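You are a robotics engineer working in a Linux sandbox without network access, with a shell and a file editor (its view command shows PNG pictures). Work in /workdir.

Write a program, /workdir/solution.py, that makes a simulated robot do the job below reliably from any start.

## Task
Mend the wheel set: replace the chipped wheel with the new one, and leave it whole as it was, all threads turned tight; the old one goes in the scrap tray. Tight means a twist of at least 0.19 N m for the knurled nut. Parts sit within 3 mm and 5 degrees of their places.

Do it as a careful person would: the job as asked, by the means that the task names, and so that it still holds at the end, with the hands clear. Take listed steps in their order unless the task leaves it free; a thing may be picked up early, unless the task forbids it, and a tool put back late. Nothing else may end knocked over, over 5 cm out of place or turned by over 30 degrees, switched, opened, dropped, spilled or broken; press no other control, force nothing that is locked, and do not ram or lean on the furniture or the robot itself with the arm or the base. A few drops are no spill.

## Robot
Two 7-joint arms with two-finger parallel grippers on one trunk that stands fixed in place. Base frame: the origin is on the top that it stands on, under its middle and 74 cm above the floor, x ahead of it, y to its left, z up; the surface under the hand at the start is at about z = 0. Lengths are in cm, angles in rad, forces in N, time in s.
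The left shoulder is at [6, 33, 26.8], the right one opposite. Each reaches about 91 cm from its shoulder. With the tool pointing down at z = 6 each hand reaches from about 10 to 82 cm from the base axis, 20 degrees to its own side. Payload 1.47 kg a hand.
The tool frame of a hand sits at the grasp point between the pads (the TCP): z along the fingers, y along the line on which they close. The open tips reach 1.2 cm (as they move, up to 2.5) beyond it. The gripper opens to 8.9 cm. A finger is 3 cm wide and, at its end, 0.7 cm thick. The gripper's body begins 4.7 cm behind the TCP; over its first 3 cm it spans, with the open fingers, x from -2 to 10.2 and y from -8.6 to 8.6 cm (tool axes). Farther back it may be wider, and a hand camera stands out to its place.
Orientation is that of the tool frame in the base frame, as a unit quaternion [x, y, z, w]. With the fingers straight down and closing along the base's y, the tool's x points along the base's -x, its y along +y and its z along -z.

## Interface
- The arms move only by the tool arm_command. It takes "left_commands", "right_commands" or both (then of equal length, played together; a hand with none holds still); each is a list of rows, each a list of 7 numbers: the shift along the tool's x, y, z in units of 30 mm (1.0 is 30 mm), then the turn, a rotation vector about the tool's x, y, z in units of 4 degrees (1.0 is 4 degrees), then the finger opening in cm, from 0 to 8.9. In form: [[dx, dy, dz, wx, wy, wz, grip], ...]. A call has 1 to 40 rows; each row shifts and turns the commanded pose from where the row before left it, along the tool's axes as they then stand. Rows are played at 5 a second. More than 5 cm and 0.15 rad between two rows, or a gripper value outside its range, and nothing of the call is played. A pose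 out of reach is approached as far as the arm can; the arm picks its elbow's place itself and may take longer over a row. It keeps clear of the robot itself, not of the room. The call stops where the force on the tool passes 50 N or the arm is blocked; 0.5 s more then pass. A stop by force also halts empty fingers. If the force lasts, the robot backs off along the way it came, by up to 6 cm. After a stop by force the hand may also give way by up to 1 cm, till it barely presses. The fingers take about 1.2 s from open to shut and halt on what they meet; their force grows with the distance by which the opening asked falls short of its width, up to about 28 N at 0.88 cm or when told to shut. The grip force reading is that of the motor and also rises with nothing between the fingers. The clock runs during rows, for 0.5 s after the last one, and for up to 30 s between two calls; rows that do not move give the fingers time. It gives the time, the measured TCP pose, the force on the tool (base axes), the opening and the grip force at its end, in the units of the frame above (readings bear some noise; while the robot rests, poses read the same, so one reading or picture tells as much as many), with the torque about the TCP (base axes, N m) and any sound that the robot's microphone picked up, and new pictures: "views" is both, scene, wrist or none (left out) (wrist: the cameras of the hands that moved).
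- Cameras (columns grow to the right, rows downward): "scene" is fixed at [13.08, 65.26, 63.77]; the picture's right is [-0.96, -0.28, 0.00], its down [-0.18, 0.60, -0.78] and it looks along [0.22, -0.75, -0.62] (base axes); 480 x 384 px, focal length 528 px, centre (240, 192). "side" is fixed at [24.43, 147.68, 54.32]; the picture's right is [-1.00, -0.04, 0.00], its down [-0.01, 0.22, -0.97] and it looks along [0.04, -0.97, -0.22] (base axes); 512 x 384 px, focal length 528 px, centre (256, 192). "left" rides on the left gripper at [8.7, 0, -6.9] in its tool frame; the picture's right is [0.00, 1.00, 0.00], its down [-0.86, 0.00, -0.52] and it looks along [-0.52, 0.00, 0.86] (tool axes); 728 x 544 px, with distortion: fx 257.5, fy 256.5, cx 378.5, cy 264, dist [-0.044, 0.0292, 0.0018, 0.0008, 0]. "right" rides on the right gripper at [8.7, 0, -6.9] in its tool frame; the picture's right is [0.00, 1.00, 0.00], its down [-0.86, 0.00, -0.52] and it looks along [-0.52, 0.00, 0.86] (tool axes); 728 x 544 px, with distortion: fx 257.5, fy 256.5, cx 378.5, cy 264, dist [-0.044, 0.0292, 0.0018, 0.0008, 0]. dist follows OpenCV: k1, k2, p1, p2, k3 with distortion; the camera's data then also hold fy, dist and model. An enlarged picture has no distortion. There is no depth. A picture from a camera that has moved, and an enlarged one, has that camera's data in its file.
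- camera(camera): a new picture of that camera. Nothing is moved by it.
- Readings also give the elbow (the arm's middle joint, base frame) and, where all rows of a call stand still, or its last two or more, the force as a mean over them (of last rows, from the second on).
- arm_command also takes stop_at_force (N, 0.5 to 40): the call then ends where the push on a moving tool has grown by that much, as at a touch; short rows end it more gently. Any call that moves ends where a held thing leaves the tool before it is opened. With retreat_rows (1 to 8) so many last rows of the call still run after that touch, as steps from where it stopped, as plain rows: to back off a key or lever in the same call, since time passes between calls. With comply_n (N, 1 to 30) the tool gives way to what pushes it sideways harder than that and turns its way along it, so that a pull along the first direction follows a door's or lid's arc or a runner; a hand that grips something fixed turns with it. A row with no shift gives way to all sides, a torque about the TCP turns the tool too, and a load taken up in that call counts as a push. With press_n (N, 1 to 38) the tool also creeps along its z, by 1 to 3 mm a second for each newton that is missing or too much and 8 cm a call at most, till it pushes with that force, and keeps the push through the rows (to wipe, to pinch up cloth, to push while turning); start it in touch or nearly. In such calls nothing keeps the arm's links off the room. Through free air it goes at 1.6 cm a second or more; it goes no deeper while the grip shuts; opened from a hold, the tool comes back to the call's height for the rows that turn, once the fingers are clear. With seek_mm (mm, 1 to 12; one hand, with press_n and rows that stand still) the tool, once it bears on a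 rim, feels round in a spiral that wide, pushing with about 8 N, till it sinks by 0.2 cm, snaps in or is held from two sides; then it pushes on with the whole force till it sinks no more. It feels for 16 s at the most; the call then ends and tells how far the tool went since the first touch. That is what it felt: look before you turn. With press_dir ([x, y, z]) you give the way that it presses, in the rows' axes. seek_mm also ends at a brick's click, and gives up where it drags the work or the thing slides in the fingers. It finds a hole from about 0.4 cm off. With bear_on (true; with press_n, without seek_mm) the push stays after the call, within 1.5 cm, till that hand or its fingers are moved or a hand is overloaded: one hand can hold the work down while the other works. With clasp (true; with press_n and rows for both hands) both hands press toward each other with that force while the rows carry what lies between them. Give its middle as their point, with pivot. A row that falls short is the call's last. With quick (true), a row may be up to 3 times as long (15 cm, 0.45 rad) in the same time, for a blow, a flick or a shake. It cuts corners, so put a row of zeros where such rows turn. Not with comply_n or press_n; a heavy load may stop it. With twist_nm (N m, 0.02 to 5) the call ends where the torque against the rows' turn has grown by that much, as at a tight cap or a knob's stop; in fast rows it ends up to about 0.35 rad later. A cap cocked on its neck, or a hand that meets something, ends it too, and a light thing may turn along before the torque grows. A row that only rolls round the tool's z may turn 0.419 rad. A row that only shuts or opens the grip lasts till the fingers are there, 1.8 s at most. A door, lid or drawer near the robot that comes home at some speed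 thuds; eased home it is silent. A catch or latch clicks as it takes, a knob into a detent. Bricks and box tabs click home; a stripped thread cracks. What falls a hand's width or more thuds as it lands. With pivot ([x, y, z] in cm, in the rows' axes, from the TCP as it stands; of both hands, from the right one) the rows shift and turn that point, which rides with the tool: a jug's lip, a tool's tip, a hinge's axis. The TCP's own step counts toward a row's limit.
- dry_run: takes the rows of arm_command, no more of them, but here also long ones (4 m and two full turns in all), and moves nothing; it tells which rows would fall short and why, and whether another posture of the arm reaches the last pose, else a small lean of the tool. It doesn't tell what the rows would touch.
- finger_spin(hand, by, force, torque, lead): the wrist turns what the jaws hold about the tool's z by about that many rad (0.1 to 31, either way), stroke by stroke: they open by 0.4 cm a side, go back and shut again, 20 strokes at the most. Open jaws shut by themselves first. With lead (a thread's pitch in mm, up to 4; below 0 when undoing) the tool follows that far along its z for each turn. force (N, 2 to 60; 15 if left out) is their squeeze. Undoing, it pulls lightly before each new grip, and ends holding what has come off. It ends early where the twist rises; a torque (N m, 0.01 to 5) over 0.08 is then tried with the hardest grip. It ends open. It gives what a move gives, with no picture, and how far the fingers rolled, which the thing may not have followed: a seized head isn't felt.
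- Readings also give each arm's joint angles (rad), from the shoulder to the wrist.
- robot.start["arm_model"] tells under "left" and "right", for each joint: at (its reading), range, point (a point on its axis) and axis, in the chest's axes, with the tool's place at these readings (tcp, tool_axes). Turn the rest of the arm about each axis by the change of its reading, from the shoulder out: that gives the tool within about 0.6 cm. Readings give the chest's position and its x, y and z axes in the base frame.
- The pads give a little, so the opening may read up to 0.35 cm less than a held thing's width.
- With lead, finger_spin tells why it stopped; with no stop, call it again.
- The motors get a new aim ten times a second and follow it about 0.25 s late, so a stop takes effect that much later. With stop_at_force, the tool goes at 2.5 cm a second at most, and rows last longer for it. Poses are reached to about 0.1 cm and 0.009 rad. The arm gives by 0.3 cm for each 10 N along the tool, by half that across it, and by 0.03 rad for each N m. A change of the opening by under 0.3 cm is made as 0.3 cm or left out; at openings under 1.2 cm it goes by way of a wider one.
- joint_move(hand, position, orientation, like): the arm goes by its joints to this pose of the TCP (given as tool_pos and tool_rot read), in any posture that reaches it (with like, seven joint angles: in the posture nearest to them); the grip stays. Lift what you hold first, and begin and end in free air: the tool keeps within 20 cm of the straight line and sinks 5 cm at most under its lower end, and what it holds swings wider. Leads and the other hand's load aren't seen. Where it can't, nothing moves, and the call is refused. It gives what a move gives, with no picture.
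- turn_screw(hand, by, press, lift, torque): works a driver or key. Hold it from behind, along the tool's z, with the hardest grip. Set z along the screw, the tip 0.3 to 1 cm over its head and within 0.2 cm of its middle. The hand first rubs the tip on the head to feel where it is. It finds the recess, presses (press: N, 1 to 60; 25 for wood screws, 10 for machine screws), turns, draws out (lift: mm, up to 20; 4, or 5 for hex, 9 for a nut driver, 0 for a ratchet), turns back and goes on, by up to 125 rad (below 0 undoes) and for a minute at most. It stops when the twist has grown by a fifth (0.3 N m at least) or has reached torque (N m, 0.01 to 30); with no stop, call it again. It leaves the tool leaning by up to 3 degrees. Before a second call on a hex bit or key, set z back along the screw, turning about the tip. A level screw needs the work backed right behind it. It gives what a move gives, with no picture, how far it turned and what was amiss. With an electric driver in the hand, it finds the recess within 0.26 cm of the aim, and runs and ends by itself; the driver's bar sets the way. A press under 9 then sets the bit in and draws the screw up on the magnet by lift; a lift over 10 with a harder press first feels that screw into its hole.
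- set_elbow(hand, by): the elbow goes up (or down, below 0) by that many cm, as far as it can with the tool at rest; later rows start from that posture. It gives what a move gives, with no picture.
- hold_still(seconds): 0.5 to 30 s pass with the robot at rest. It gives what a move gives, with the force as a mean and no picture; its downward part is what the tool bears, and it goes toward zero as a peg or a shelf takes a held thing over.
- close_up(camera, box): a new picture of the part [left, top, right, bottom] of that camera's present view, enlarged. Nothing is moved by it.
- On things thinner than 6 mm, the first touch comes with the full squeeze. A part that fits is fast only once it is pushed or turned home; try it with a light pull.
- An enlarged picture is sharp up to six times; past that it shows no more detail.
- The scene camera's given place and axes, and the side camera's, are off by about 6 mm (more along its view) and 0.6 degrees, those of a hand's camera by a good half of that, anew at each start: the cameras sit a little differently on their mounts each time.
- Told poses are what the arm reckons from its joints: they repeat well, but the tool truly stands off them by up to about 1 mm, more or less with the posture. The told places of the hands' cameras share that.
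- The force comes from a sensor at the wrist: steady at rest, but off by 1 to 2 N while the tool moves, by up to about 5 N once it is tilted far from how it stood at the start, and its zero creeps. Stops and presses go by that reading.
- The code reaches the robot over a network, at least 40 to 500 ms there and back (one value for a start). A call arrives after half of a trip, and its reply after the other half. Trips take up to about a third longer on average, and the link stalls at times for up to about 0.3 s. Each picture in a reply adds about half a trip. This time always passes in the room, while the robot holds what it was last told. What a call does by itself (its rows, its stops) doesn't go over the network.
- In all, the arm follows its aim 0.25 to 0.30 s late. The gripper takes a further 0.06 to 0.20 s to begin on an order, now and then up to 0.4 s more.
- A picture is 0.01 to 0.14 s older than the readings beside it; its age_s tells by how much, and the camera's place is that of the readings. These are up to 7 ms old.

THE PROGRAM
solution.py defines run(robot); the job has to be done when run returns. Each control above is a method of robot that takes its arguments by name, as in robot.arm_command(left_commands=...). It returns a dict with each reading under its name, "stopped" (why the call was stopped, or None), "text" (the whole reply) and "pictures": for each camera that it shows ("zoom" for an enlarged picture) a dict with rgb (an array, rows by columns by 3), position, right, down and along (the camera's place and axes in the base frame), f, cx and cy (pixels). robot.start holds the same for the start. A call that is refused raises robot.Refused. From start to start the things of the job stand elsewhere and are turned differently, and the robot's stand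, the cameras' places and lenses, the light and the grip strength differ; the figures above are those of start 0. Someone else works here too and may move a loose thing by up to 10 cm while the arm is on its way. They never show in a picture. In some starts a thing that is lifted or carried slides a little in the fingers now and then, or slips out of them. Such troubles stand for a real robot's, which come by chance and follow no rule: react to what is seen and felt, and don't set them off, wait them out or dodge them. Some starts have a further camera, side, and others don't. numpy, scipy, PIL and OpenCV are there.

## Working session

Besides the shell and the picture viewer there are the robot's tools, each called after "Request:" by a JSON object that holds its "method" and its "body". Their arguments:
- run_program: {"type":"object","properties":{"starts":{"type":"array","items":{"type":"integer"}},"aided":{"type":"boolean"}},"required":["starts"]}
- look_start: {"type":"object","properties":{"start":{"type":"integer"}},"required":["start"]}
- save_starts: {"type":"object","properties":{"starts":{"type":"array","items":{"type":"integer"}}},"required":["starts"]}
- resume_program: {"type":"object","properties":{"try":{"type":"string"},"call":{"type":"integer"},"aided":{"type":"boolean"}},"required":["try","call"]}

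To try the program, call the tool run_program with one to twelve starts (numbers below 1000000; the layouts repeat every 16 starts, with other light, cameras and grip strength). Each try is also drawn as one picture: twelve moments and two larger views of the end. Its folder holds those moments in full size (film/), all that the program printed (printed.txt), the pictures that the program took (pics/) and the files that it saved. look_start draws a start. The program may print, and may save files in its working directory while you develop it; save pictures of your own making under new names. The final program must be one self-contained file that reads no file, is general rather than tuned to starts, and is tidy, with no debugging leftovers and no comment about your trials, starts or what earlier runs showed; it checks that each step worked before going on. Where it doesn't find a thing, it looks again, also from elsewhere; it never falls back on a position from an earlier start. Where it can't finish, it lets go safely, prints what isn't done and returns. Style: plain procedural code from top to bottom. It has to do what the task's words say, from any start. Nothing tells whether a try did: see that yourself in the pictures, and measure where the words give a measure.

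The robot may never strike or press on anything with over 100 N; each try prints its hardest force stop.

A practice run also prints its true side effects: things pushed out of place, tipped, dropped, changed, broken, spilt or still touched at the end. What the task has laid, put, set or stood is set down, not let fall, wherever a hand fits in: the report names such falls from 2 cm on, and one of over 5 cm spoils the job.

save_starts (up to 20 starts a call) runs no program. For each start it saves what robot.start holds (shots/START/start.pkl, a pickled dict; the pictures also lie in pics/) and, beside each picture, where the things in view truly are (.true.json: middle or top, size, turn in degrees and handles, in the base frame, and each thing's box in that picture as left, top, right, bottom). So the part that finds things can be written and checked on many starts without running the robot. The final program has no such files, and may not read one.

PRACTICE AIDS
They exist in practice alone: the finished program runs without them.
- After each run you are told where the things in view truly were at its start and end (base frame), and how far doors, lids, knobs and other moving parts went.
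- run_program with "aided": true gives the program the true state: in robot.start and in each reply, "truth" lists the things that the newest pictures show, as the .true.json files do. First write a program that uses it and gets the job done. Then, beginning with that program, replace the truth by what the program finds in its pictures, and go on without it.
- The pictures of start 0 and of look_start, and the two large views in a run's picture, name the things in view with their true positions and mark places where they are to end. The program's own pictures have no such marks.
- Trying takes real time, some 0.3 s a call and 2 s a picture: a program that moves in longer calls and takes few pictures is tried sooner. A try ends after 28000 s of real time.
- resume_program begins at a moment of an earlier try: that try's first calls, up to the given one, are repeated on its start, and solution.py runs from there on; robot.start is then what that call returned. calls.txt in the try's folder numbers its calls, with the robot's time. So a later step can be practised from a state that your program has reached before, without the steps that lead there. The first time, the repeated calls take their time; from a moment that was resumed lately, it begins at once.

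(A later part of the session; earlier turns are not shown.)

Request:
{"method": "run_program", "body": {"starts": [33,37,39,42]}}

```text
start 33: the program ran to its end; ended at 424 s after 277 calls; force stops 0; side effects: none; picture: runs/016_start33/film.png
truly, at the start (base frame, cm): new wheel middle [32.7, -25.3, 0.8], turned 74.0 degrees; short spacer middle [21.0, -20.0, 5.0], turned -90.0 degrees; white wheel middle [21.0, -20.0, 6.4], turned -90.0 degrees; long spacer middle [21.0, -20.0, 8.2], turned -90.0 degrees; green wheel middle [21.0, -20.0, 10.0], turned -90.0 degrees; clamping flange middle [21.0, -20.0, 11.6], turned -90.0 degrees; knurled nut middle [21.0, -20.0, 13.3], turned -90.0 degrees; thread cap middle [21.0, -20.0, 15.2], turned -90.0 degrees; chipped wheel middle [21.0, -20.0, 3.6], turned -90.0 degrees; scrap tray top [22.0, 0.0, 0.4], turned -90.0 degrees; dressing stick carton middle [53.0, -67.0, 3.0], turned -83.0 degrees; leaflet middle [56.4, -25.5, 13.3], turned -108.0 degrees; scrap tray middle [22.0, 0.0, 1.4], turned -90.0 degrees
truly, at the end (base frame, cm): new wheel middle [32.7, -25.3, 0.8], turned 74.0 degrees; short spacer middle [21.1, -0.5, 1.0], turned -142.0 degrees; white wheel middle [36.2, -2.0, 0.8], turned -85.0 degrees; long spacer middle [37.6, -15.5, 1.0], turned -112.0 degrees; green wheel middle [28.6, -36.5, 0.8], turned -107.0 degrees; clamping flange middle [33.0, -9.5, 0.8], turned -133.0 degrees; knurled nut middle [13.5, -11.0, 0.8], turned 150.0 degrees; thread cap middle [30.1, -15.5, 0.9], turned -49.0 degrees; chipped wheel middle [42.0, -9.6, 0.8], turned -66.0 degrees; scrap tray top [22.0, 0.0, 0.4], turned -90.0 degrees; leaflet middle [56.4, -25.5, 13.3], turned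 -108.0 degrees; scrap tray middle [22.0, 0.0, 1.4], turned -90.0 degrees; intake test valve middle [16.5, -112.1, 5.9], turned -90.0 degrees
Stopped: the chipped wheel could not be put in the tray.

start 37: the program ran to its end; ended at 95 s after 59 calls; force stops 0; side effects: none; picture: runs/016_start37/film.png
truly, at the start (base frame, cm): new wheel middle [25.7, -13.1, 0.8], turned -143.0 degrees; white wheel middle [16.0, -15.0, 6.4], turned -90.0 degrees; long spacer middle [16.0, -15.0, 8.2], turned -90.0 degrees; green wheel middle [16.0, -15.0, 10.0], turned -90.0 degrees; clamping flange middle [16.0, -15.0, 11.6], turned -90.0 degrees; knurled nut middle [16.0, -15.0, 13.3], turned -90.0 degrees; thread cap middle [16.0, -15.0, 15.2], turned -90.0 degrees; chipped wheel middle [16.0, -15.0, 3.6], turned -90.0 degrees; scrap tray top [17.0, 5.0, 0.4], turned -90.0 degrees; leaflet middle [46.5, -13.9, 13.3], turned -82.0 degrees; scrap tray middle [17.0, 5.0, 1.4], turned -90.0 degrees; dressing stick carton middle [48.0, -62.0, 3.0], turned -83.0 degrees
truly, at the end (base frame, cm): new wheel middle [25.7, -13.1, 0.8], turned -143.0 degrees; short spacer middle [16.0, -15.0, 5.0], turned -90.0 degrees; white wheel middle [16.0, -15.0, 6.4], turned -90.0 degrees; long spacer middle [16.0, -15.0, 8.2], turned -90.0 degrees; green wheel middle [16.0, -15.0, 10.0], turned -90.0 degrees; clamping flange middle [16.0, -15.0, 11.6], turned -90.0 degrees; knurled nut middle [16.0, -15.0, 13.3], turned 31.0 degrees; thread cap middle [26.6, -22.5, 0.9], turned -111.0 degrees; chipped wheel middle [16.0, -15.0, 3.6], turned -90.0 degrees; scrap tray top [17.0, 5.0, 0.4], turned -90.0 degrees; scrap tray middle [17.0, 5.0, 1.4], turned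 -90.0 degrees; leaflet middle [46.5, -13.9, 13.3], turned -82.0 degrees; intake test valve middle [11.5, -107.1, 5.9], turned -90.0 degrees; intake test valve middle [11.5, -111.7, 5.9], turned -90.0 degrees
Stopped: the nut binds on the spindle.

start 39: the program ran to its end; ended at 294 s after 166 calls; force stops 0; side effects: none; picture: runs/016_start39/film.png
truly, at the start (base frame, cm): new wheel middle [8.9, -14.0, 0.8], turned 57.0 degrees; short spacer middle [21.0, -10.0, 5.0], turned -90.0 degrees; white wheel middle [21.0, -10.0, 6.4], turned -90.0 degrees; long spacer middle [21.0, -10.0, 8.2], turned -90.0 degrees; green wheel middle [21.0, -10.0, 10.0], turned -90.0 degrees; clamping flange middle [21.0, -10.0, 11.6], turned -90.0 degrees; knurled nut middle [21.0, -10.0, 13.3], turned -90.0 degrees; thread cap middle [21.0, -10.0, 15.2], turned -90.0 degrees; chipped wheel middle [21.0, -10.0, 3.6], turned -90.0 degrees; scrap tray top [22.0, 10.0, 0.4], turned -90.0 degrees; leaflet middle [45.2, 1.5, 13.3], turned -90.0 degrees; dressing stick carton middle [53.0, -57.0, 3.0], turned -83.0 degrees; scrap tray middle [22.0, 10.0, 1.4], turned -90.0 degrees
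truly, at the end (base frame, cm): new wheel middle [8.9, -14.0, 0.8], turned 57.0 degrees; short spacer middle [25.5, -44.6, 0.6], turned -95.0 degrees; white wheel middle [39.0, -41.5, 0.8], turned -86.0 degrees; long spacer middle [28.5, -38.5, 1.0], turned -93.0 degrees; green wheel middle [19.5, -25.0, 0.8], turned -136.0 degrees; clamping flange middle [30.0, -31.0, 0.8], turned -89.0 degrees; knurled nut middle [27.1, -23.5, 0.8], turned 128.0 degrees; thread cap middle [28.6, -17.5, 0.9], turned -55.0 degrees; chipped wheel middle [21.0, -10.0, 3.6], turned -90.0 degrees; scrap tray top [22.0, 10.0, 0.4], turned -90.0 degrees; dressing stick carton middle [53.0, -57.0, 3.0], turned -83.0 degrees; intake test valve middle [16.5, -102.1, 5.9], turned -90.0 degrees; intake test valve middle [16.5, -106.7, 5.9], turned -90.0 degrees; exhaust test valve middle [16.5, -111.3, 5.9], turned -90.0 degrees
!! 165 follow<travel<spindle_heading None stopped in row 6 : the arm was blocked (arm near the other arm); the commanded pose is now the measu
Stopped: the arm was stopped on its way.

start 42: the program ran to its end; ended at 810 s after 389 calls; force stops 0; side effects: none; picture: runs/016_start42/film.png
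truly, at the start (base frame, cm): new wheel middle [2.1, -21.3, 0.8], turned -54.0 degrees; short spacer middle [21.0, -10.0, 5.0], turned -90.0 degrees; white wheel middle [21.0, -10.0, 6.4], turned -90.0 degrees; long spacer middle [21.0, -10.0, 8.2], turned -90.0 degrees; green wheel middle [21.0, -10.0, 10.0], turned -90.0 degrees; clamping flange middle [21.0, -10.0, 11.6], turned -90.0 degrees; knurled nut middle [21.0, -10.0, 13.3], turned -90.0 degrees; thread cap middle [21.0, -10.0, 15.2], turned -90.0 degrees; chipped wheel middle [21.0, -10.0, 3.6], turned -90.0 degrees; scrap tray top [22.0, 10.0, 0.4], turned -90.0 degrees; dressing stick carton middle [53.0, -57.0, 3.0], turned -83.0 degrees; leaflet middle [54.1, -3.1, 13.3], turned -110.0 degrees
truly, at the end (base frame, cm): new wheel middle [21.0, -10.0, 3.6], turned -30.0 degrees; short spacer middle [21.0, -10.0, 5.0], turned -93.0 degrees; white wheel middle [21.0, -10.0, 6.4], turned -95.0 degrees; long spacer middle [21.0, -10.0, 8.2], turned -114.0 degrees; green wheel middle [21.0, -10.0, 10.0], turned -90.0 degrees; clamping flange middle [21.0, -10.0, 11.6], turned -91.0 degrees; knurled nut middle [21.0, -10.0, 13.3], turned 130.0 degrees; thread cap middle [21.0, -10.0, 15.2], turned -90.0 degrees; chipped wheel middle [22.1, 9.7, 1.2], turned -135.0 degrees; scrap tray top [22.0, 10.0, 0.4], turned -90.0 degrees; scrap tray middle [22.0, 10.0, 1.4], turned -90.0 degrees; intake test valve middle [16.5, -102.1, 5.9], turned -90.0 degrees; leaflet middle [54.1, -3.1, 13.3], turned -110.0 degrees; intake test valve middle [16.5, -106.7, 5.9], turned -90.0 degrees; exhaust test valve middle [16.5, -111.3, 5.9], turned -90.0 degrees
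!! 124 lift_off<take_off long spacer stopped in row 9 : the held thing left the tool; the commanded pose is now the measured one
!! 349 screw_down_nut<put_on nut stopped in row 15 : the torque grew by the amount asked; the commanded pose is now the measured one
```

```bash
cd /workdir; L=runs/016_start42/log.txt; head -50 $L | cut -c1-220; echo ...; sed -n '/== take_off long/,/== take_off white/p' $L | cut -c1-220
```

```text
# 1 park_right_arm t5 [39.08, 2.07, 41.71] az180/0 F [0.0, 0.0, 0.1] Tz 0.0 o 8.89 0.0 q [ 0.6 -0.   0.1  1.5  0.   1.6 -2.4] e [ 9 30 56]  
# 3 follow<overview<survey t8 [27.96, 7.98, 33.03] az-160/30 F [-0.6, 0.0, -0.3] Tz 0.01 o 8.89 0.0 q [ 0.6 -0.3 -0.   2.1  0.4  1.7 -2.3] e [ 4 34 56]  
# 4 camera overview<survey
# 6 follow<overview<survey t14 [26.04, -4.0, 33.0] az-20/15 F [0.1, -0.1, 0.0] Tz 0.0 o 8.89 0.0 q [-0.1 -0.7  0.9  2.1  0.5  1.2  0.3] e [-10  28  51]  
# 7 set_elbow t16 [26.05, -3.98, 32.97] az-20/15 F [0.3, 0.0, -0.1] Tz -0.01 o 8.89 0.0 q [ 0.5 -0.4  0.5  2.2  0.1  1.1  0.7] e [-2 35 55]  ['left hand out of reach, approached as far as the arm can: row 1']
# 8 camera overview<survey
# 10 follow<overview<survey t21 [20.99, -12.01, 32.91] az-90/30 F [0.3, -0.2, 0.0] Tz -0.03 o 8.89 0.0 q [ 1.  -0.4  0.2  2.3  0.4  0.8 -0.6] e [ 2 37 56]  
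# 11 camera overview<survey
   tray [22.    9.75  0.  ] score 0.99
# 12 close_up close_view<calibrate<survey
# 14 follow<travel<calibrate t30 [21.36, -9.79, 19.88] az-151/45 F [-0.1, 0.0, -0.4] Tz 0.0 o 8.89 0.1 q [ 1.1  0.1 -0.2  2.2  0.8  1.2 -2.2] e [11 27 56]  
# 15 close_up close_view<calibrate<survey
# 17 follow<travel<calibrate t34 [20.99, -9.48, 19.94] az-106/45 F [0.2, -0.5, -0.1] Tz -0.03 o 8.89 0.1 q [ 1.2 -0.3 -0.1  2.6  1.2  0.5 -1.8] e [ 6 36 56]  
# 18 close_up close_view<calibrate<survey
# 20 follow<travel<calibrate t43 [20.88, -10.05, 20.97] az79/0 F [0.5, -0.3, -0.3] Tz 0.0 o 8.89 0.1 q [-0.4 -0.7  1.4  2.1  0.8  1.3  2. ] e [-9 20 49]  
# 21 set_elbow t45 [20.83, -10.03, 20.96] az79/0 F [-0.2, 0.0, -0.2] Tz 0.0 o 8.89 0.0 q [-0.  -0.1  1.2  2.1  0.1  1.   2.5] e [ 5 28 56]  ['left hand out of reach, approached as far as the arm can: row 1']
# 22 close_up close_view<calibrate<survey
# 24 follow<travel<calibrate t50 [20.88, -10.05, 20.98] az4/0 F [0.0, -0.1, 0.1] Tz 0.0 o 8.89 0.1 q [ 0.1 -0.1  1.1  2.1  0.1  1.   1.3] e [ 6 28 56]  
# 25 close_up close_view<calibrate<survey
# 27 follow<travel<calibrate t54 [20.86, -10.04, 20.99] az-71/0 F [0.3, -0.2, -0.4] Tz -0.01 o 8.89 0.0 q [ 0.2 -0.1  1.   2.1  0.1  1.  -0. ] e [ 6 28 56]  
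# 28 close_up close_view<calibrate<survey
spindle [21.   -9.94  0.  ] tray [22.    9.75  0.  ] {'new wheel': array([  2.  , -21.55,   0.  ])} [ 0.32  0.35 -0.41] 0.9972800679492412
== take_off cap
# 30 follow<travel<spindle_heading t64 [20.94, -10.01, 20.03] az-71/0 F [-0.1, -0.3, 0.0] Tz 0.0 o 3.77 0.7 q [ 0.2 -0.   1.   2.1  0.   1.  -0. ] e [ 7 28 56]  
# 31 close_up close_view<height_on_spindle<look_on_spindle
   onspindle cap [21.01 -9.92 14.34] off [0.01 0.02 0.04] support 1.00 True
# 32 grip_on_spindle<take_off t67 [20.96, -9.89, 16.93] az-71/0 F [-0.2, -0.3, 0.1] Tz 0.01 o 3.59 0.0 q [ 0.2  0.   1.   2.2 -0.   0.9  0. ] e [ 9 28 56]  
# 33 set_fingers<take_hold<grip_on_spindle t69 [20.94, -9.91, 16.96] az-71/0 F [-1.4, -0.7, 0.4] Tz -0.02 o 1.87 28.0 q [ 0.2  0.   1.   2.2 -0.   0.9  0. ] e [ 9 28 56]  
# 34 rise<take_off t72 [21.05, -9.92, 18.43] az-71/0 F [0.5, -0.2, 0.1] Tz 0.0 o 1.87 27.5 q [ 0.2 -0.   1.   2.2  0.   1.   0. ] e [ 8 28 56]  ['heard: pop']
# 35 lift_off<take_off t73 [21.03, -9.89, 19.23] az-71/0 F [0.3, -0.2, 0.1] Tz -0.01 o 1.87 28.0 q [ 0.2 -0.   1.   2.2  0.   1.  -0. ] e [ 7 28 56]  
# 36 close_up close_view<gauge<lift_off
   gauge cap shift [-0.06  0.05  0.01] world [-0.07  0.04 -0.01] pitch 0.2 support 0.95
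# 38 follow<travel<set_down t78 [29.95, -14.43, 5.92] az-33/0 F [0.0, -0.3, 0.0] Tz 0.01 o 1.87 27.5 q [ 0.4  0.6  0.7  2.  -0.5  0.8  0.9] e [22 22 50]  
# 39 set_elbow t79 [30.08, -14.41, 5.93] az-33/0 F [0.0, -0.5, -0.4] Tz 0.0 o 1.87 28.1 q [ 0.9  0.4  0.2  2.  -0.2  0.7  0.6] e [16 19 51]  ['left hand out of reach, approached as far as the arm can: row 1']
# 40 close_up close_view<gauge<set_down
   gauge cap shift [ 0.03  0.01 -0.04] world [ 0.02 -0.03  0.04] pitch -0.0 support 0.88
# 41 feel_down<set_down<put_aside t84 [30.0, -14.48, 2.68] az-33/0 F [0.2, -0.3, 0.4] Tz 0.01 o 1.87 28.1 q [ 0.9  0.5  0.2  2.  -0.2  0.7  0.7] e [17 18 50] TOUCH 14  
   set_down cap [ 30.   -14.5    0.04]
# 42 set_fingers<let_go<set_down t86 [30.0, -14.48, 2.68] az-33/0 F [0.2, -0.3, 0.2] Tz 0.01 o 3.59 0.0 q [ 0.9  0.5  0.2  2.  -0.2  0.7  0.7] e [17 18 50]  
# 43 rise<set_down<put_aside t87 [29.98, -14.46, 6.7] az-33/0 F [0.2, -0.4, 0.2] Tz -0.01 o 3.59 0.1 q [ 0.9  0.4  0.2  2.  -0.2  0.7  0.6] e [16 19 51]  
# 44 close_up close_view<inspect<set_down
   inspect cap [ 30.05 -14.46   0.  ] off [0.04 0.04] support 0.99 True
== take_off nut
# 46 follow<travel<spindle_heading t92 [20.98, -9.91, 19.88] az-71/0 F [0.4, -0.2, -0.1] Tz 0.0 o 5.28 0.2 q [ 0.8 -0.   0.4  2.1  0.   1.  -0. ] e [ 7 28 56]  
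# 47 close_up close_view<height_on_spindle<look_on_spindle
   onspindle nut [21.02 -9.93 12.43] off [ 0.02  0.02 -0.07] support 0.93 True
# 48 grip_on_spindle<take_off t96 [21.02, -9.92, 15.02] az-71/0 F [0.4, 0.1, 0.0] Tz 0.0 o 5.28 0.1 q [ 0.8  0.1  0.4  2.2 -0.   0.9  0. ] e [ 9 27 56]  
# 49 set_fingers<take_hold<grip_on_spindle t98 [20.98, -9.94, 15.03] az-71/0 F [-0.5, -0.2, 0.3] Tz -0.01 o 3.56 27.2 q [ 0.8  0.1  0.4  2.2 -0.   0.9  0. ] e [ 9 27 56]  
# 52 regrip<unscrew_nut<take_off t102 [20.98, -9.97, 15.01] az133/0 F [0.1, -0.3, 0.0] Tz 0.0 o 4.76 0.0 q [ 0.7  0.1  0.5  2.2 -0.   0.9 -2.7] e [ 9 27 56]  
# 53 set_fingers<take_hold<regrip t104 [21.0, -9.97, 15.02] az133/0 F [0.3, -0.2, 0.3] Tz 0.01 o 3.59 27.9 q [ 0.7  0.1  0.5  2.2 -0.   0.9 -2.7] e [ 9 27 56]  
...
== take_off long spacer
# 120 follow<travel<spindle_heading t266 [21.22, -9.25, 20.26] az-106/45 F [0.3, -0.4, 0.0] Tz -0.04 o 4.91 0.1 q [ 1.1 -0.3  0.   2.6  1.2  0.5 -1.8] e [ 5 36 56]  
# 121 close_up close_view<height_on_spindle<look_on_spindle
   onspindle long spacer [20.99 -9.94  7.15] off [-0.01 -0.   -0.05] support 0.95 True
# 122 grip_on_spindle<take_off t272 [21.24, -9.24, 10.19] az-106/45 F [0.0, -0.4, -0.1] Tz 0.0 o 4.91 0.1 q [ 1.1  0.  -0.   2.6  1.7  0.5 -2.3] e [ 9 28 56]  
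# 123 set_fingers<take_hold<grip_on_spindle t274 [21.21, -9.22, 10.19] az-106/45 F [-1.2, 0.1, 0.1] Tz -0.02 o 3.17 28.5 q [ 1.1  0.  -0.   2.6  1.7  0.5 -2.3] e [ 9 28 56]  
!! 124 lift_off<take_off long spacer stopped in row 9 : the held thing left the tool; the commanded pose is now the measured one
# 124 lift_off<take_off t277 [21.19, -9.23, 14.12] az-106/45 F [0.0, 1.2, 0.5] Tz -0.1 o 1.61 28.0 q [ 1.1 -0.1  0.   2.6  1.5  0.5 -2.1] e [ 7 31 56] stopped in row 9 : the held thing left the tool; the commanded pose i
# 125 set_fingers<let_go<recover t279 [21.19, -9.23, 14.11] az-106/45 F [0.1, -0.2, -0.3] Tz -0.02 o 4.89 0.1 q [ 1.1 -0.1  0.   2.6  1.5  0.5 -2.1] e [ 7 31 56]  
# 126 hold_still t281 [21.19, -9.23, 14.12] az-106/45 F [0.2, -0.2, -0.2] Tz -0.04 o 4.89 0.1 q [ 1.1 -0.1  0.   2.6  1.5  0.5 -2.1] e [ 7 31 56]  
# 128 follow<travel<spindle_heading t284 [21.19, -9.23, 20.32] az-106/45 F [0.5, -0.2, -0.1] Tz -0.05 o 4.89 0.1 q [ 1.1 -0.3  0.   2.6  1.2  0.5 -1.8] e [ 4 35 56]  
# 129 close_up close_view<height_on_spindle<look_on_spindle
   onspindle long spacer [20.97 -9.95  6.99] off [-0.03 -0.01 -0.21] support 0.96 True
# 131 close_up close_view<height_on_spindle<look_on_spindle
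   onspindle long spacer [20.97 -9.95  7.03] off [-0.03 -0.01 -0.17] support 0.97 True
# 132 grip_on_spindle<take_off t291 [21.24, -9.14, 10.13] az-105/45 F [0.0, -0.2, 0.2] Tz 0.0 o 4.89 0.0 q [ 1.1  0.   0.   2.6  1.7  0.5 -2.3] e [ 8 28 56]  
# 133 set_fingers<take_hold<grip_on_spindle t293 [21.23, -9.13, 10.14] az-105/45 F [-0.1, 0.1, 0.1] Tz -0.02 o 3.17 27.9 q [ 1.1  0.   0.   2.6  1.7  0.5 -2.3] e [ 8 28 56]  
# 134 lift_off<take_off t298 [21.19, -9.18, 19.57] az-105/45 F [0.2, -0.1, -0.9] Tz -0.02 o 3.17 27.4 q [ 1.1 -0.3  0.   2.6  1.3  0.5 -1.8] e [ 4 35 57]  
# 135 close_up close_view<gauge<lift_off
   gauge long spacer shift [0.03 0.02 0.  ] world [-0.03 -0.01  0.02] pitch -0.4 support 0.91
# 137 follow<travel<set_down t302 [29.05, -27.22, 6.26] az-124/45 F [0.0, -0.3, -1.3] Tz 0.0 o 3.17 27.9 q [ 1.   0.7  0.   1.7  1.2  0.7 -2.1] e [18 14 46]  
# 138 close_up close_view<gauge<set_down
   gauge long spacer shift [ 0.07  0.   -0.12] world [0.02 0.03 0.14] pitch -1.4 support 0.93
# 139 feel_down<set_down<put_aside t306 [29.09, -27.27, 2.93] az-124/45 F [0.3, -0.2, 0.2] Tz 0.02 o 3.17 28.0 q [ 1.   0.8  0.1  1.7  1.2  0.7 -2.1] e [19 13 45] TOUCH 13  
   set_down long spacer [ 28.6  -27.94   0.15]
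# 140 set_fingers<let_go<set_down t308 [29.08, -27.15, 2.93] az-124/45 F [0.2, 0.2, -0.2] Tz 0.0 o 4.91 0.1 q [ 1.   0.7  0.1  1.7  1.2  0.7 -2.1] e [19 13 45]  
# 141 rise<set_down<put_aside t310 [29.1, -27.19, 6.9] az-124/45 F [-0.1, 0.2, -0.2] Tz 0.01 o 4.91 0.0 q [ 1.   0.7  0.   1.7  1.2  0.7 -2. ] e [18 14 47]  
# 142 close_up close_view<inspect<set_down
   inspect long spacer [ 28.6  -27.88   0.  ] off [0.   0.06] support 0.95 True
== take_off white wheel
```

```bash
cd /workdir; L=runs/016_start42/log.txt; sed -n '/== take_off chipped/,/== put_on white/p' $L | cut -c1-220; grep -E "work_down |gauge |onspindle" $L | grep -v '^#' | tail -32 | cut -c1-150
```

```text
== take_off chipped wheel
# 172 follow<travel<spindle_heading t379 [21.18, -9.47, 20.05] az-106/45 F [0.4, -0.2, 0.1] Tz -0.04 o 7.23 0.0 q [ 1.  -0.3  0.1  2.6  1.3  0.5 -1.8] e [ 5 35 56]  
# 173 close_up close_view<height_on_spindle<look_on_spindle
   onspindle chipped wheel [20.97 -9.96  2.89] off [-0.03 -0.01  0.09] support 0.88 True
# 174 grip_on_spindle<take_off t388 [21.15, -9.4, 5.65] az-106/45 F [0.4, -0.3, -0.1] Tz -0.04 o 7.28 0.2 q [ 1.1  0.2  0.1  2.5  1.9  0.5 -2.5] e [11 24 55]  
# 175 set_fingers<take_hold<grip_on_spindle t390 [21.14, -9.41, 5.66] az-106/45 F [0.2, -0.2, 0.3] Tz -0.02 o 5.59 27.4 q [ 1.1  0.2  0.1  2.5  1.9  0.5 -2.5] e [11 24 55]  
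# 176 lift_off<take_off t397 [21.09, -9.33, 19.48] az-106/45 F [0.4, -0.2, -0.7] Tz -0.04 o 5.59 27.7 q [ 1.  -0.3  0.1  2.6  1.3  0.5 -1.8] e [ 4 35 56]  
# 177 close_up close_view<gauge<lift_off
   gauge chipped wheel shift [0.03 0.02 0.07] world [-0.04 -0.06 -0.03] pitch 3.7 support 0.90
# 179 follow<travel<put_in_tray t402 [22.52, 10.14, 8.42] az-150/45 F [-0.2, 0.1, -0.8] Tz 0.03 o 5.59 27.6 q [ 0.8 -0.  -0.4  2.6  0.7  1.1 -2.7] e [10 31 56]  
# 180 camera full_view<locate_tray<put_in_tray
   tray [21.5   9.75  0.  ] score 0.84
# 182 follow<travel<set_down t406 [22.55, 10.01, 6.63] az-150/45 F [0.2, 0.1, -0.3] Tz 0.01 o 5.59 28.2 q [ 0.8  0.1 -0.4  2.6  0.8  1.1 -2.7] e [12 29 56]  
# 183 close_up close_view<gauge<set_down
   gauge chipped wheel shift [ 0.    0.   -0.07] world [0.04 0.03 0.05] pitch -0.2 support 0.88
# 184 feel_down<set_down<put_in_tray t410 [22.57, 10.01, 3.27] az-150/45 F [0.1, 0.4, 0.6] Tz 0.04 o 5.59 27.6 q [ 0.8  0.2 -0.3  2.6  0.8  1.1 -2.8] e [14 27 55] TOUCH 14  
   set_down chipped wheel [22.06  9.74  0.42]
# 185 set_fingers<let_go<set_down t412 [22.57, 10.01, 3.27] az-150/45 F [-0.1, 0.2, 0.3] Tz 0.04 o 7.33 0.1 q [ 0.8  0.2 -0.3  2.6  0.8  1.1 -2.8] e [14 27 55]  
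# 186 rise<set_down<put_in_tray t414 [22.52, 10.06, 7.25] az-150/45 F [0.1, -0.2, 0.0] Tz -0.01 o 7.33 0.0 q [ 0.8  0.  -0.3  2.6  0.7  1.1 -2.7] e [11 30 56]  
# 187 close_up close_view<inspect<set_down
   inspect chipped wheel [22.1   9.72  0.4 ] off [ 0.04 -0.02] support 0.85 True
== scrap chipped wheel
# 188 camera full_view<locate_tray<scrap
   tray [21.75  9.75  0.  ] score 0.93
== put_on new wheel
# 190 follow<travel<pick_up t422 [2.3, -21.12, 6.64] az-129/45 F [0.4, -0.1, 0.1] Tz -0.03 o 7.33 0.0 q [ 1.3  0.4  0.2  2.2  1.7  0.4 -2.3] e [ 8 18 52]  
# 191 close_up close_view<inspect<pick_up
   inspect new wheel [  2.12 -21.22   0.  ] off [0.12 0.33] support 0.78 True
# 192 pick_up<fetch<put_on t424 [2.42, -20.75, 5.21] az-129/45 F [0.2, -0.1, 0.0] Tz -0.01 o 7.33 0.1 q [ 1.3  0.4  0.2  2.2  1.8  0.4 -2.4] e [ 8 17 52]  
# 193 pick_up<fetch<put_on t426 [2.42, -20.79, 2.69] az-129/45 F [0.0, -0.2, -0.2] Tz 0.0 o 7.33 0.2 q [ 1.3  0.5  0.2  2.2  1.8  0.4 -2.5] e [ 9 16 51]  
# 194 set_fingers<take_hold<pick_up t429 [2.43, -20.79, 2.73] az-129/45 F [0.4, 0.0, 0.2] Tz -0.02 o 5.59 27.5 q [ 1.3  0.5  0.2  2.2  1.8  0.4 -2.5] e [ 9 16 51]  
# 195 rise<pick_up<fetch t430 [2.4, -20.8, 5.27] az-129/45 F [0.1, -0.1, -0.7] Tz -0.01 o 5.59 27.1 q [ 1.3  0.4  0.2  2.2  1.8  0.4 -2.4] e [ 8 17 52]  
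# 197 follow<travel<spindle_heading t434 [21.05, -9.4, 19.34] az-106/45 F [0.3, -0.6, -0.1] Tz -0.03 o 5.59 26.9 q [ 1.1 -0.2  0.   2.6  1.3  0.5 -1.8] e [ 5 35 56]  
# 198 close_up close_view<gauge<slide_on
   gauge new wheel shift [0.04 0.05 0.06] world [-0.07 -0.05 -0.01] pitch 3.4 support 0.93
# 199 slide_on<put_on t437 [21.16, -9.41, 19.07] az-105/45 F [0.2, -0.2, -0.6] Tz -0.02 o 5.59 27.2 q [ 1.1 -0.2  0.   2.6  1.3  0.5 -1.8] e [ 5 35 56]  
# 200 feel_down<work_down<slide_on t440 [21.14, -9.43, 14.7] az-105/45 F [0.2, -0.2, -0.6] Tz -0.02 o 5.59 27.2 q [ 1.1 -0.1  0.   2.6  1.5  0.5 -2.1] e [ 7 31 56] TOUCH 13  
   work_down new wheel over rest 9.15 [0. 0. 0.]
# 201 close_up close_view<gauge<work_down
   gauge new wheel shift [ 0.01  0.   -0.  ] world [-0. -0.  0.] pitch 3.4 support 0.96
# 202 work_down<slide_on<put_on t443 [21.15, -9.36, 15.06] az-105/45 F [0.5, -0.2, -1.1] Tz -0.05 o 5.59 27.0 q [ 1.1 -0.1  0.   2.6  1.5  0.5 -2. ] e [ 6 32 56]  
# 203 feel_down<work_down<slide_on t450 [21.13, -9.43, 5.53] az-106/45 F [-0.2, 0.2, 0.4] Tz -0.02 o 5.59 26.7 q [ 1.1  0.2  0.   2.5  1.9  0.5 -2.5] e [11 24 55] TOUCH 32  
   work_down new wheel over rest -0.01 [-0.4  0.4  1. ]
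# 204 set_fingers<let_go<put_on t452 [21.13, -9.43, 5.53] az-106/45 F [0.2, -0.4, -0.2] Tz -0.02 o 7.28 0.1 q [ 1.1  0.2  0.   2.5  1.9  0.5 -2.5] e [11 24 55]  
# 206 follow<travel<spindle_heading t454 [21.13, -9.42, 20.13] az-106/45 F [0.3, -0.2, -0.1] Tz -0.03 o 7.28 0.1 q [ 1.  -0.3  0.1  2.6  1.3  0.5 -1.8] e [ 4 35 56]  
# 207 close_up close_view<height_on_spindle<look_on_spindle
   onspindle new wheel [20.98 -9.94  2.82] off [-0.02  0.01  0.02] support 0.76 True
== put_on short spacer
# 209 follow<travel<pick_up t458 [23.1, -22.92, 6.9] az-129/45 F [0.0, -0.2, 0.4] Tz 0.0 o 4.89 0.0 q [ 1.   0.5  0.1  2.   1.2  0.7 -2.2] e [16 17 50]  
# 210 close_up close_view<inspect<pick_up
   inspect short spacer [ 22.57 -23.44   0.  ] off [0.02 0.01] support 1.00 True
# 211 pick_up<fetch<put_on t461 [23.1, -22.76, 5.41] az-129/45 F [0.3, -0.5, 0.2] Tz -0.04 o 4.89 0.0 q [ 1.   0.5  0.1  2.   1.3  0.7 -2.2] e [16 16 49]  
# 212 pick_up<fetch<put_on t463 [23.05, -22.81, 2.95] az-129/45 F [0.1, -0.1, 0.2] Tz 0.0 o 4.89 0.1 q [ 1.   0.6  0.1  2.   1.3  0.7 -2.3] e [17 15 48]  
# 213 set_fingers<take_hold<pick_up t465 [23.06, -22.79, 2.94] az-129/45 F [0.1, -0.1, 0.3] Tz -0.01 o 3.17 28.4 q [ 1.   0.6  0.1  2.   1.3  0.7 -2.3] e [17 15 48]  
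# 214 rise<pick_up<fetch t466 [23.1, -22.77, 5.36] az-129/45 F [0.2, -0.1, -0.8] Tz -0.01 o 3.17 27.4 q [ 1.   0.5  0.1  2.   1.2  0.7 -2.2] e [16 16 49]  
# 216 follow<travel<spindle_heading t470 [21.2, -9.19, 19.66] az-106/45 F [0.3, -0.2, -0.4] Tz -0.02 o 3.17 28.1 q [ 1.  -0.3  0.1  2.6  1.3  0.5 -1.8] e [ 4 35 56]  
# 217 close_up close_view<gauge<slide_on
   gauge short spacer shift [-0.06  0.04  0.13] world [-0.05 -0.04 -0.13] pitch 0.0 support 0.91
# 218 slide_on<put_on t474 [21.3, -9.11, 19.41] az-106/45 F [0.4, -0.2, -0.5] Tz -0.02 o 3.17 27.7 q [ 1.  -0.3  0.   2.6  1.3  0.5 -1.8] e [ 5 35 57]  
# 219 feel_down<work_down<slide_on t477 [21.2, -9.16, 14.98] az-106/45 F [0.1, -0.7, -0.3] Tz -0.02 o 3.17 28.3 q [ 1.1 -0.1  0.   2.6  1.5  0.5 -2.1] e [ 6 32 56] TOUCH 13  
   work_down short spacer over rest 7.51 [-0.3 -0.5  0.2]
# 220 close_up close_view<gauge<work_down
   gauge short spacer shift [ 0.01  0.   -0.01] world [-0.    0.    0.01] pitch -0.0 support 0.98
# 221 work_down<slide_on<put_on t479 [21.27, -9.03, 15.3] az-106/45 F [0.1, -0.1, -0.7] Tz 0.0 o 3.17 27.9 q [ 1.1 -0.1  0.   2.6  1.5  0.5 -2. ] e [ 6 32 57]  
# 222 feel_down<work_down<slide_on t481 [21.19, -9.16, 14.25] az-106/45 F [0.2, -0.3, -0.3] Tz -0.03 o 3.17 27.8 q [ 1.1 -0.1  0.   2.6  1.5  0.5 -2.1] e [ 7 31 56] TOUCH 5 : 
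   work_down short spacer over rest 6.79 [-0.2 -0.1  0.2]
# 223 close_up close_view<gauge<work_down
   gauge short spacer shift [-0.   -0.   -0.01] world [0.   0.01 0.  ] pitch -0.1 support 0.96
# 224 work_down<slide_on<put_on t484 [21.21, -9.18, 14.62] az-106/45 F [0.2, 0.0, -0.7] Tz -0.02 o 3.17 28.4 q [ 1.1 -0.1  0.1  2.6  1.5  0.5 -2.1] e [ 6 32 57]  
# 225 feel_down<work_down<slide_on t490 [21.22, -9.1, 7.43] az-106/45 F [-0.1, -0.1, 1.0] Tz 0.01 o 3.17 28.1 q [ 1.   0.1  0.1  2.5  1.8  0.5 -2.4] e [10 26 55] TOUCH 26  
   work_down short spacer over rest -0.03 [-0.5  0.1  1.5]
# 226 set_fingers<let_go<put_on t492 [21.22, -9.11, 7.43] az-106/45 F [0.3, -0.3, 0.1] Tz -0.03 o 4.84 0.0 q [ 1.   0.1  0.1  2.5  1.8  0.5 -2.4] e [10 26 55]  
# 228 follow<travel<spindle_heading t494 [21.21, -9.17, 20.22] az-106/45 F [-0.2, -0.2, 0.0] Tz 0.03 o 4.84 0.0 q [ 1.  -0.3  0.1  2.6  1.2  0.6 -1.8] e [ 4 35 56]  
# 229 close_up close_view<height_on_spindle<look_on_spindle
   onspindle short spacer [20.99 -9.94  4.15] off [-0.01  0.   -0.25] support 0.98 True
== put_on white wheel
   work_down short spacer over rest 6.79 [-0.2 -0.1  0.2]
   gauge short spacer shift [-0.   -0.   -0.01] world [0.   0.01 0.  ] pitch -0.1 support 0.96
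   work_down short spacer over rest -0.03 [-0.5  0.1  1.5]
   onspindle short spacer [20.99 -9.94  4.15] off [-0.01  0.   -0.25] support 0.98 True
   gauge white wheel shift [0.04 0.11 0.  ] world [-0.12  0.    0.03] pitch 3.2 support 0.93
   work_down white wheel over rest 0.04 [-0.2  0.3  1.1]
   onspindle white wheel [21.03 -9.93  5.56] off [ 0.03  0.01 -0.04] support 0.68 True
   gauge long spacer shift [ 0.04 -0.    0.02] world [-0.01 -0.04  0.02] pitch -0.4 support 0.90
   work_down long spacer over rest 4.88 [-0.7  0.6  0.3]
   gauge long spacer shift [ 0.07 -0.   -0.12] world [0.01 0.03 0.13] pitch -1.5 support 0.93
   work_down long spacer over rest 4.93 [-0.9  1.1 -0.7]
   gauge long spacer shift [ 0.  0. -0.] world [-0.  0.  0.] pitch -1.5 support 0.96
   work_down long spacer over rest 0.16 [-0.4  0.5  1.4]
   onspindle long spacer [21.   -9.92  7.18] off [-0.    0.02 -0.02] support 0.97 True
   gauge green wheel shift [0.05 0.06 0.04] world [-0.07 -0.05  0.01] pitch 3.5 support 0.96
   work_down green wheel over rest 2.76 [0.  0.3 0. ]
   gauge green wheel shift [ 0. -0.  0.] world [ 0. -0.  0.] pitch 3.3 support 0.92
   work_down green wheel over rest -0.03 [0.4 0.4 1. ]
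   onspindle green wheel [21.02 -9.96  9.18] off [ 0.02 -0.01 -0.02] support 0.83 True
   gauge flange shift [ 0.11  0.08 -0.07] world [-0.09 -0.01  0.13] pitch -0.7 support 0.99
   work_down flange over rest 1.31 [ 0.  -0.1 -0.2]
   gauge flange shift [-0.08  0.    0.06] world [ 0.    0.02 -0.1 ] pitch -3.0 support 0.99
   work_down flange over rest 0.01 [-0.4 -0.2  1.9]
   onspindle flange [21.01 -9.91 11.2 ] off [0.01 0.03 0.4 ] support 0.87 True
   gauge nut shift [ 0.02  0.02 -0.02] world [-0.01 -0.02  0.02] pitch 0.4 support 0.96
   work_down nut over rest -0.25 [-0.5  0.1  1.5]
   onspindle nut [21.01 -9.93 13.53] off [0.   0.01 1.03] support 0.91 True
   onspindle nut [21.01 -9.93 13.54] off [0.01 0.01 1.04] support 0.92 True
   gauge nut shift [-0.06 -0.01 -0.01] world [ 0.05 -0.03  0.01] pitch 0.4 support 0.90
   gauge cap shift [-0.04 -0.06 -0.01] world [0.05 0.06 0.01] pitch -0.2 support 0.89
   work_down cap over rest -0.03 [-0.2  0.4  1. ]
   onspindle cap [21.01 -9.97 14.43] off [ 0.01 -0.03  0.13] support 0.99 True
```

```bash
cd /workdir; L=runs/016_start42/log.txt; sed -n '/== put_on nut/,$p' $L | cut -c1-200 | sed 's/ q \[.*\] e \[[^]]*\]//' | tail -n +10
```

```text
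# 315 follow<travel<spindle_heading t649 [20.9, -9.88, 19.08] az-71/0 F [-0.6, -0.7, -0.3] Tz 0.01 o 3.56 27.6  
# 316 close_up close_view<gauge<slide_on
   gauge nut shift [ 0.02  0.02 -0.02] world [-0.01 -0.02  0.02] pitch 0.4 support 0.96
# 317 slide_on<put_on t651 [21.02, -9.87, 18.79] az-71/0 F [0.2, -0.4, -0.7] Tz 0.01 o 3.56 28.2  
# 318 feel_down<work_down<slide_on t654 [20.96, -9.89, 16.01] az-71/0 F [-0.3, -0.3, 0.8] Tz -0.01 o 3.56 27.5 TOUCH 14  
   work_down nut over rest -0.25 [-0.5  0.1  1.5]
# 319 set_fingers<let_go<put_on t656 [21.06, -9.87, 16.0] az-71/0 F [0.1, -0.6, 0.3] Tz 0.01 o 5.33 0.1  
# 321 follow<travel<spindle_heading t658 [21.08, -9.93, 19.88] az-71/0 F [0.1, -0.4, -0.1] Tz 0.01 o 5.33 0.1  
# 322 close_up close_view<height_on_spindle<look_on_spindle
   onspindle nut [21.01 -9.93 13.53] off [0.   0.01 1.03] support 0.91 True
# 324 close_up close_view<height_on_spindle<look_on_spindle
   onspindle nut [21.01 -9.93 13.54] off [0.01 0.01 1.04] support 0.92 True
# 325 grip_on_spindle<screw_down_nut<put_on t663 [20.96, -9.92, 16.05] az-71/0 F [0.3, -0.4, 0.2] Tz 0.02 o 5.33 0.1  
# 326 set_fingers<take_hold<grip_on_spindle t665 [20.96, -9.92, 16.07] az-71/0 F [-0.1, -0.3, 0.4] Tz -0.02 o 3.56 28.1  
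# 329 regrip<screw_down_nut<put_on t669 [20.94, -9.94, 16.06] az82/0 F [0.6, -0.2, 0.1] Tz 0.0 o 4.76 0.0  
# 330 set_fingers<take_hold<regrip t671 [20.99, -9.94, 16.07] az82/0 F [2.4, -0.6, 0.4] Tz 0.01 o 3.59 27.7  
# 331 screw_down_nut<put_on t677 [20.96, -9.95, 15.9] az132/0 F [1.0, 4.0, 7.9] Tz 0.04 o 3.59 27.9  
# 332 regrip<screw_down_nut<put_on t682 [20.99, -9.95, 15.85] az82/0 F [0.3, -0.4, 0.4] Tz 0.01 o 4.81 0.0  
# 333 set_fingers<take_hold<regrip t684 [20.99, -9.95, 15.86] az82/0 F [0.0, -0.2, 0.6] Tz 0.01 o 3.56 28.3  
# 334 screw_down_nut<put_on t689 [20.97, -9.95, 15.72] az131/0 F [-0.1, 2.0, 3.8] Tz 0.04 o 3.56 27.8  
# 335 regrip<screw_down_nut<put_on t694 [21.0, -9.92, 15.74] az82/0 F [0.0, -0.5, 0.4] Tz 0.01 o 4.81 0.1  
# 336 set_fingers<take_hold<regrip t696 [20.99, -9.96, 15.75] az81/0 F [0.2, -0.5, 0.8] Tz 0.0 o 3.56 27.7  
# 337 screw_down_nut<put_on t702 [20.98, -9.96, 15.56] az132/0 F [-0.5, 1.8, 3.6] Tz 0.04 o 3.56 27.9  
# 338 regrip<screw_down_nut<put_on t707 [20.96, -9.94, 15.57] az82/0 F [-0.1, -0.4, 0.3] Tz 0.02 o 4.76 0.0  
# 339 set_fingers<take_hold<regrip t708 [20.98, -9.95, 15.59] az82/0 F [0.9, -0.7, 0.6] Tz 0.01 o 3.51 27.6  
# 340 screw_down_nut<put_on t714 [20.97, -9.97, 15.45] az132/0 F [0.1, 2.3, 4.0] Tz 0.05 o 3.51 28.0  
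# 341 regrip<screw_down_nut<put_on t719 [21.0, -9.94, 15.49] az82/0 F [0.2, -0.2, 0.4] Tz 0.01 o 4.84 0.1  
# 342 set_fingers<take_hold<regrip t721 [20.98, -9.95, 15.5] az81/0 F [-0.5, -0.1, 0.7] Tz 0.0 o 3.56 28.0  
# 343 screw_down_nut<put_on t727 [20.95, -9.95, 15.31] az132/0 F [-1.4, 3.6, 6.0] Tz 0.04 o 3.56 27.7  
# 344 regrip<screw_down_nut<put_on t732 [20.97, -9.97, 15.34] az82/0 F [-0.2, -0.4, 0.2] Tz 0.01 o 4.76 0.2  
# 345 set_fingers<take_hold<regrip t734 [20.98, -9.93, 15.31] az81/0 F [-0.3, -0.2, 0.4] Tz 0.01 o 3.59 27.5  
# 346 screw_down_nut<put_on t738 [20.95, -9.95, 15.15] az132/0 F [-0.5, 3.2, 5.4] Tz 0.04 o 3.59 28.0  
# 347 regrip<screw_down_nut<put_on t743 [20.96, -9.92, 15.1] az82/0 F [-0.2, -0.2, -0.2] Tz 0.01 o 4.76 0.1  
# 348 set_fingers<take_hold<regrip t745 [20.98, -9.94, 15.12] az81/0 F [0.4, -0.2, 0.4] Tz 0.03 o 3.56 27.5  
!! 349 screw_down_nut<put_on nut stopped in row 15 : the torque grew by the amount asked; the commanded pose is now the measured one
# 349 screw_down_nut<put_on t750 [20.95, -9.94, 14.97] az154/0 F [-0.3, 0.1, 1.2] Tz -0.18 o 3.51 28.1 stopped in row 15 : the torque grew by the am
# 350 close_up close_view<gauge<screw_down_nut
   gauge nut shift [-0.06 -0.01 -0.01] world [ 0.05 -0.03  0.01] pitch 0.4 support 0.90
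# 351 regrip<tighten<screw_down_nut t753 [21.01, -9.94, 14.95] az-47/0 F [-0.2, -0.1, -0.1] Tz 0.01 o 4.84 0.0  
# 352 set_fingers<take_hold<regrip t755 [21.02, -9.98, 15.02] az-47/0 F [-0.5, -0.9, 0.2] Tz 0.01 o 3.51 28.3  
# 353 tighten<screw_down_nut<put_on t756 [21.02, -9.98, 15.02] az-49/0 F [-0.5, -1.1, 0.2] Tz 0.21 o 3.51 27.2  
# 354 tighten<screw_down_nut<put_on t758 [21.01, -9.98, 15.02] az-51/0 F [-0.7, -1.0, 0.3] Tz 0.22 o 3.51 27.0  
# 355 tighten<screw_down_nut<put_on t759 [21.01, -9.98, 15.02] az-53/0 F [-0.4, -1.0, 0.2] Tz 0.25 o 3.51 27.8  
# 356 tighten<screw_down_nut<put_on t760 [21.01, -9.98, 15.02] az-55/0 F [-0.6, -0.9, 0.1] Tz 0.27 o 3.51 28.2  
# 357 tighten<screw_down_nut<put_on t761 [21.01, -9.98, 15.02] az-57/0 F [-0.2, -1.1, 0.3] Tz 0.3 o 3.51 28.0  
# 358 tighten<screw_down_nut<put_on t763 [21.01, -9.98, 15.02] az-59/0 F [-0.3, -0.7, 0.1] Tz 0.32 o 3.51 28.1  
# 359 tighten<screw_down_nut<put_on t764 [21.0, -9.98, 15.01] az-61/0 F [-0.2, -0.7, 0.2] Tz 0.35 o 3.51 27.1  
   twist 0.33999999999999997
# 360 set_fingers<let_go<screw_down_nut t766 [21.0, -9.97, 15.01] az-61/0 F [0.1, -0.3, 0.2] Tz 0.01 o 5.36 0.0  
== put_on cap
# 362 follow<travel<pick_up t769 [30.13, -14.39, 6.61] az-32/0 F [-0.5, -0.3, 0.3] Tz 0.01 o 3.56 0.1  
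# 363 set_elbow t771 [30.21, -14.32, 6.65] az-32/0 F [-0.2, -0.4, 0.3] Tz 0.01 o 3.56 0.1  ['left hand out of reach, approached as far as the arm ca
# 364 close_up close_view<inspect<pick_up
   inspect cap [ 30.03 -14.46   0.  ] off [-0.02 -0.  ] support 1.00 True
# 365 pick_up<fetch<put_on t773 [30.09, -14.39, 5.13] az-33/0 F [-0.1, -0.5, 0.6] Tz 0.01 o 3.56 0.2  
# 366 pick_up<fetch<put_on t776 [30.05, -14.39, 2.58] az-33/0 F [-0.4, -0.2, 0.1] Tz 0.02 o 3.56 0.0  
# 367 set_fingers<take_hold<pick_up t778 [30.05, -14.39, 2.6] az-33/0 F [-0.3, -0.2, 0.3] Tz 0.01 o 1.87 27.7  
# 368 rise<pick_up<fetch t779 [30.05, -14.32, 5.09] az-33/0 F [-0.2, -0.2, 0.0] Tz 0.01 o 1.87 27.8  
# 370 follow<travel<spindle_heading t783 [21.04, -9.86, 19.19] az-70/0 F [0.0, -0.4, 0.3] Tz 0.0 o 1.87 28.5  
# 371 close_up close_view<gauge<slide_on
   gauge cap shift [-0.04 -0.06 -0.01] world [0.05 0.06 0.01] pitch -0.2 support 0.89
# 372 slide_on<put_on t785 [20.97, -9.93, 18.87] az-70/0 F [-0.1, -0.5, 0.3] Tz 0.01 o 1.87 28.1  
# 373 feel_down<work_down<slide_on t788 [20.97, -9.94, 17.01] az-70/0 F [-0.3, -0.1, 1.3] Tz 0.0 o 1.87 28.1 TOUCH 12  
   work_down cap over rest -0.03 [-0.2  0.4  1. ]
# 374 set_fingers<let_go<put_on t790 [20.97, -9.94, 17.0] az-70/0 F [-0.2, -0.3, 0.4] Tz 0.0 o 3.56 0.0  
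# 376 follow<travel<spindle_heading t792 [21.01, -9.96, 20.06] az-70/0 F [-0.3, -0.6, -0.1] Tz 0.01 o 3.56 0.0  
# 377 close_up close_view<height_on_spindle<look_on_spindle
   onspindle cap [21.01 -9.97 14.43] off [ 0.01 -0.03  0.13] support 0.99 True
# 378 set_fingers<press_cap<put_on t794 [21.0, -9.96, 20.02] az-70/0 F [-0.2, -0.7, 0.0] Tz 0.0 o 0.0 22.9  
# 379 press_cap<put_on t796 [20.98, -9.96, 19.28] az-70/0 F [-0.2, -0.3, 0.0] Tz 0.01 o 0.0 22.8  
# 380 feel_down<press_cap<put_on t798 [21.03, -9.98, 18.55] az-70/0 F [-0.3, -0.2, 1.1] Tz 0.01 o 0.0 21.9 TOUCH 7 : 
# 381 press_cap<put_on t799 [21.04, -10.0, 18.54] az-70/0 F [-0.8, 1.2, 4.5] Tz 0.01 o 0.0 21.9  
# 382 press_cap<put_on t801 [21.04, -10.02, 18.53] az-70/0 F [-1.6, 3.1, 8.3] Tz 0.02 o 0.0 21.9  
# 383 press_cap<put_on t802 [21.04, -10.01, 18.52] az-70/0 F [-2.1, 3.4, 11.5] Tz 0.01 o 0.0 22.4  
# 384 press_cap<put_on t803 [21.04, -10.01, 18.51] az-70/0 F [-2.8, 5.1, 15.3] Tz 0.01 o 0.0 22.1  
# 385 press_cap<put_on t804 [21.04, -10.02, 18.51] az-70/0 F [-3.2, 6.3, 17.3] Tz 0.0 o 0.0 21.6  
# 386 press_cap<put_on t806 [21.03, -9.99, 18.49] az-71/0 F [-3.9, 8.0, 21.0] Tz 0.01 o 0.0 22.0  
# 387 press_cap<put_on t807 [21.02, -9.99, 18.39] az-70/0 F [-4.6, 10.0, 23.6] Tz 0.01 o 0.0 22.0  ['heard: snap']
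# 388 press_cap<put_on t808 [20.93, -9.96, 20.42] az-70/0 F [-0.3, -0.8, 0.5] Tz 0.01 o 0.0 22.5  
# 389 stand_clear t810 [20.98, -9.96, 30.0] az-70/0 F [0.0, -0.6, 0.2] Tz 0.0 o 0.0 22.8  
```

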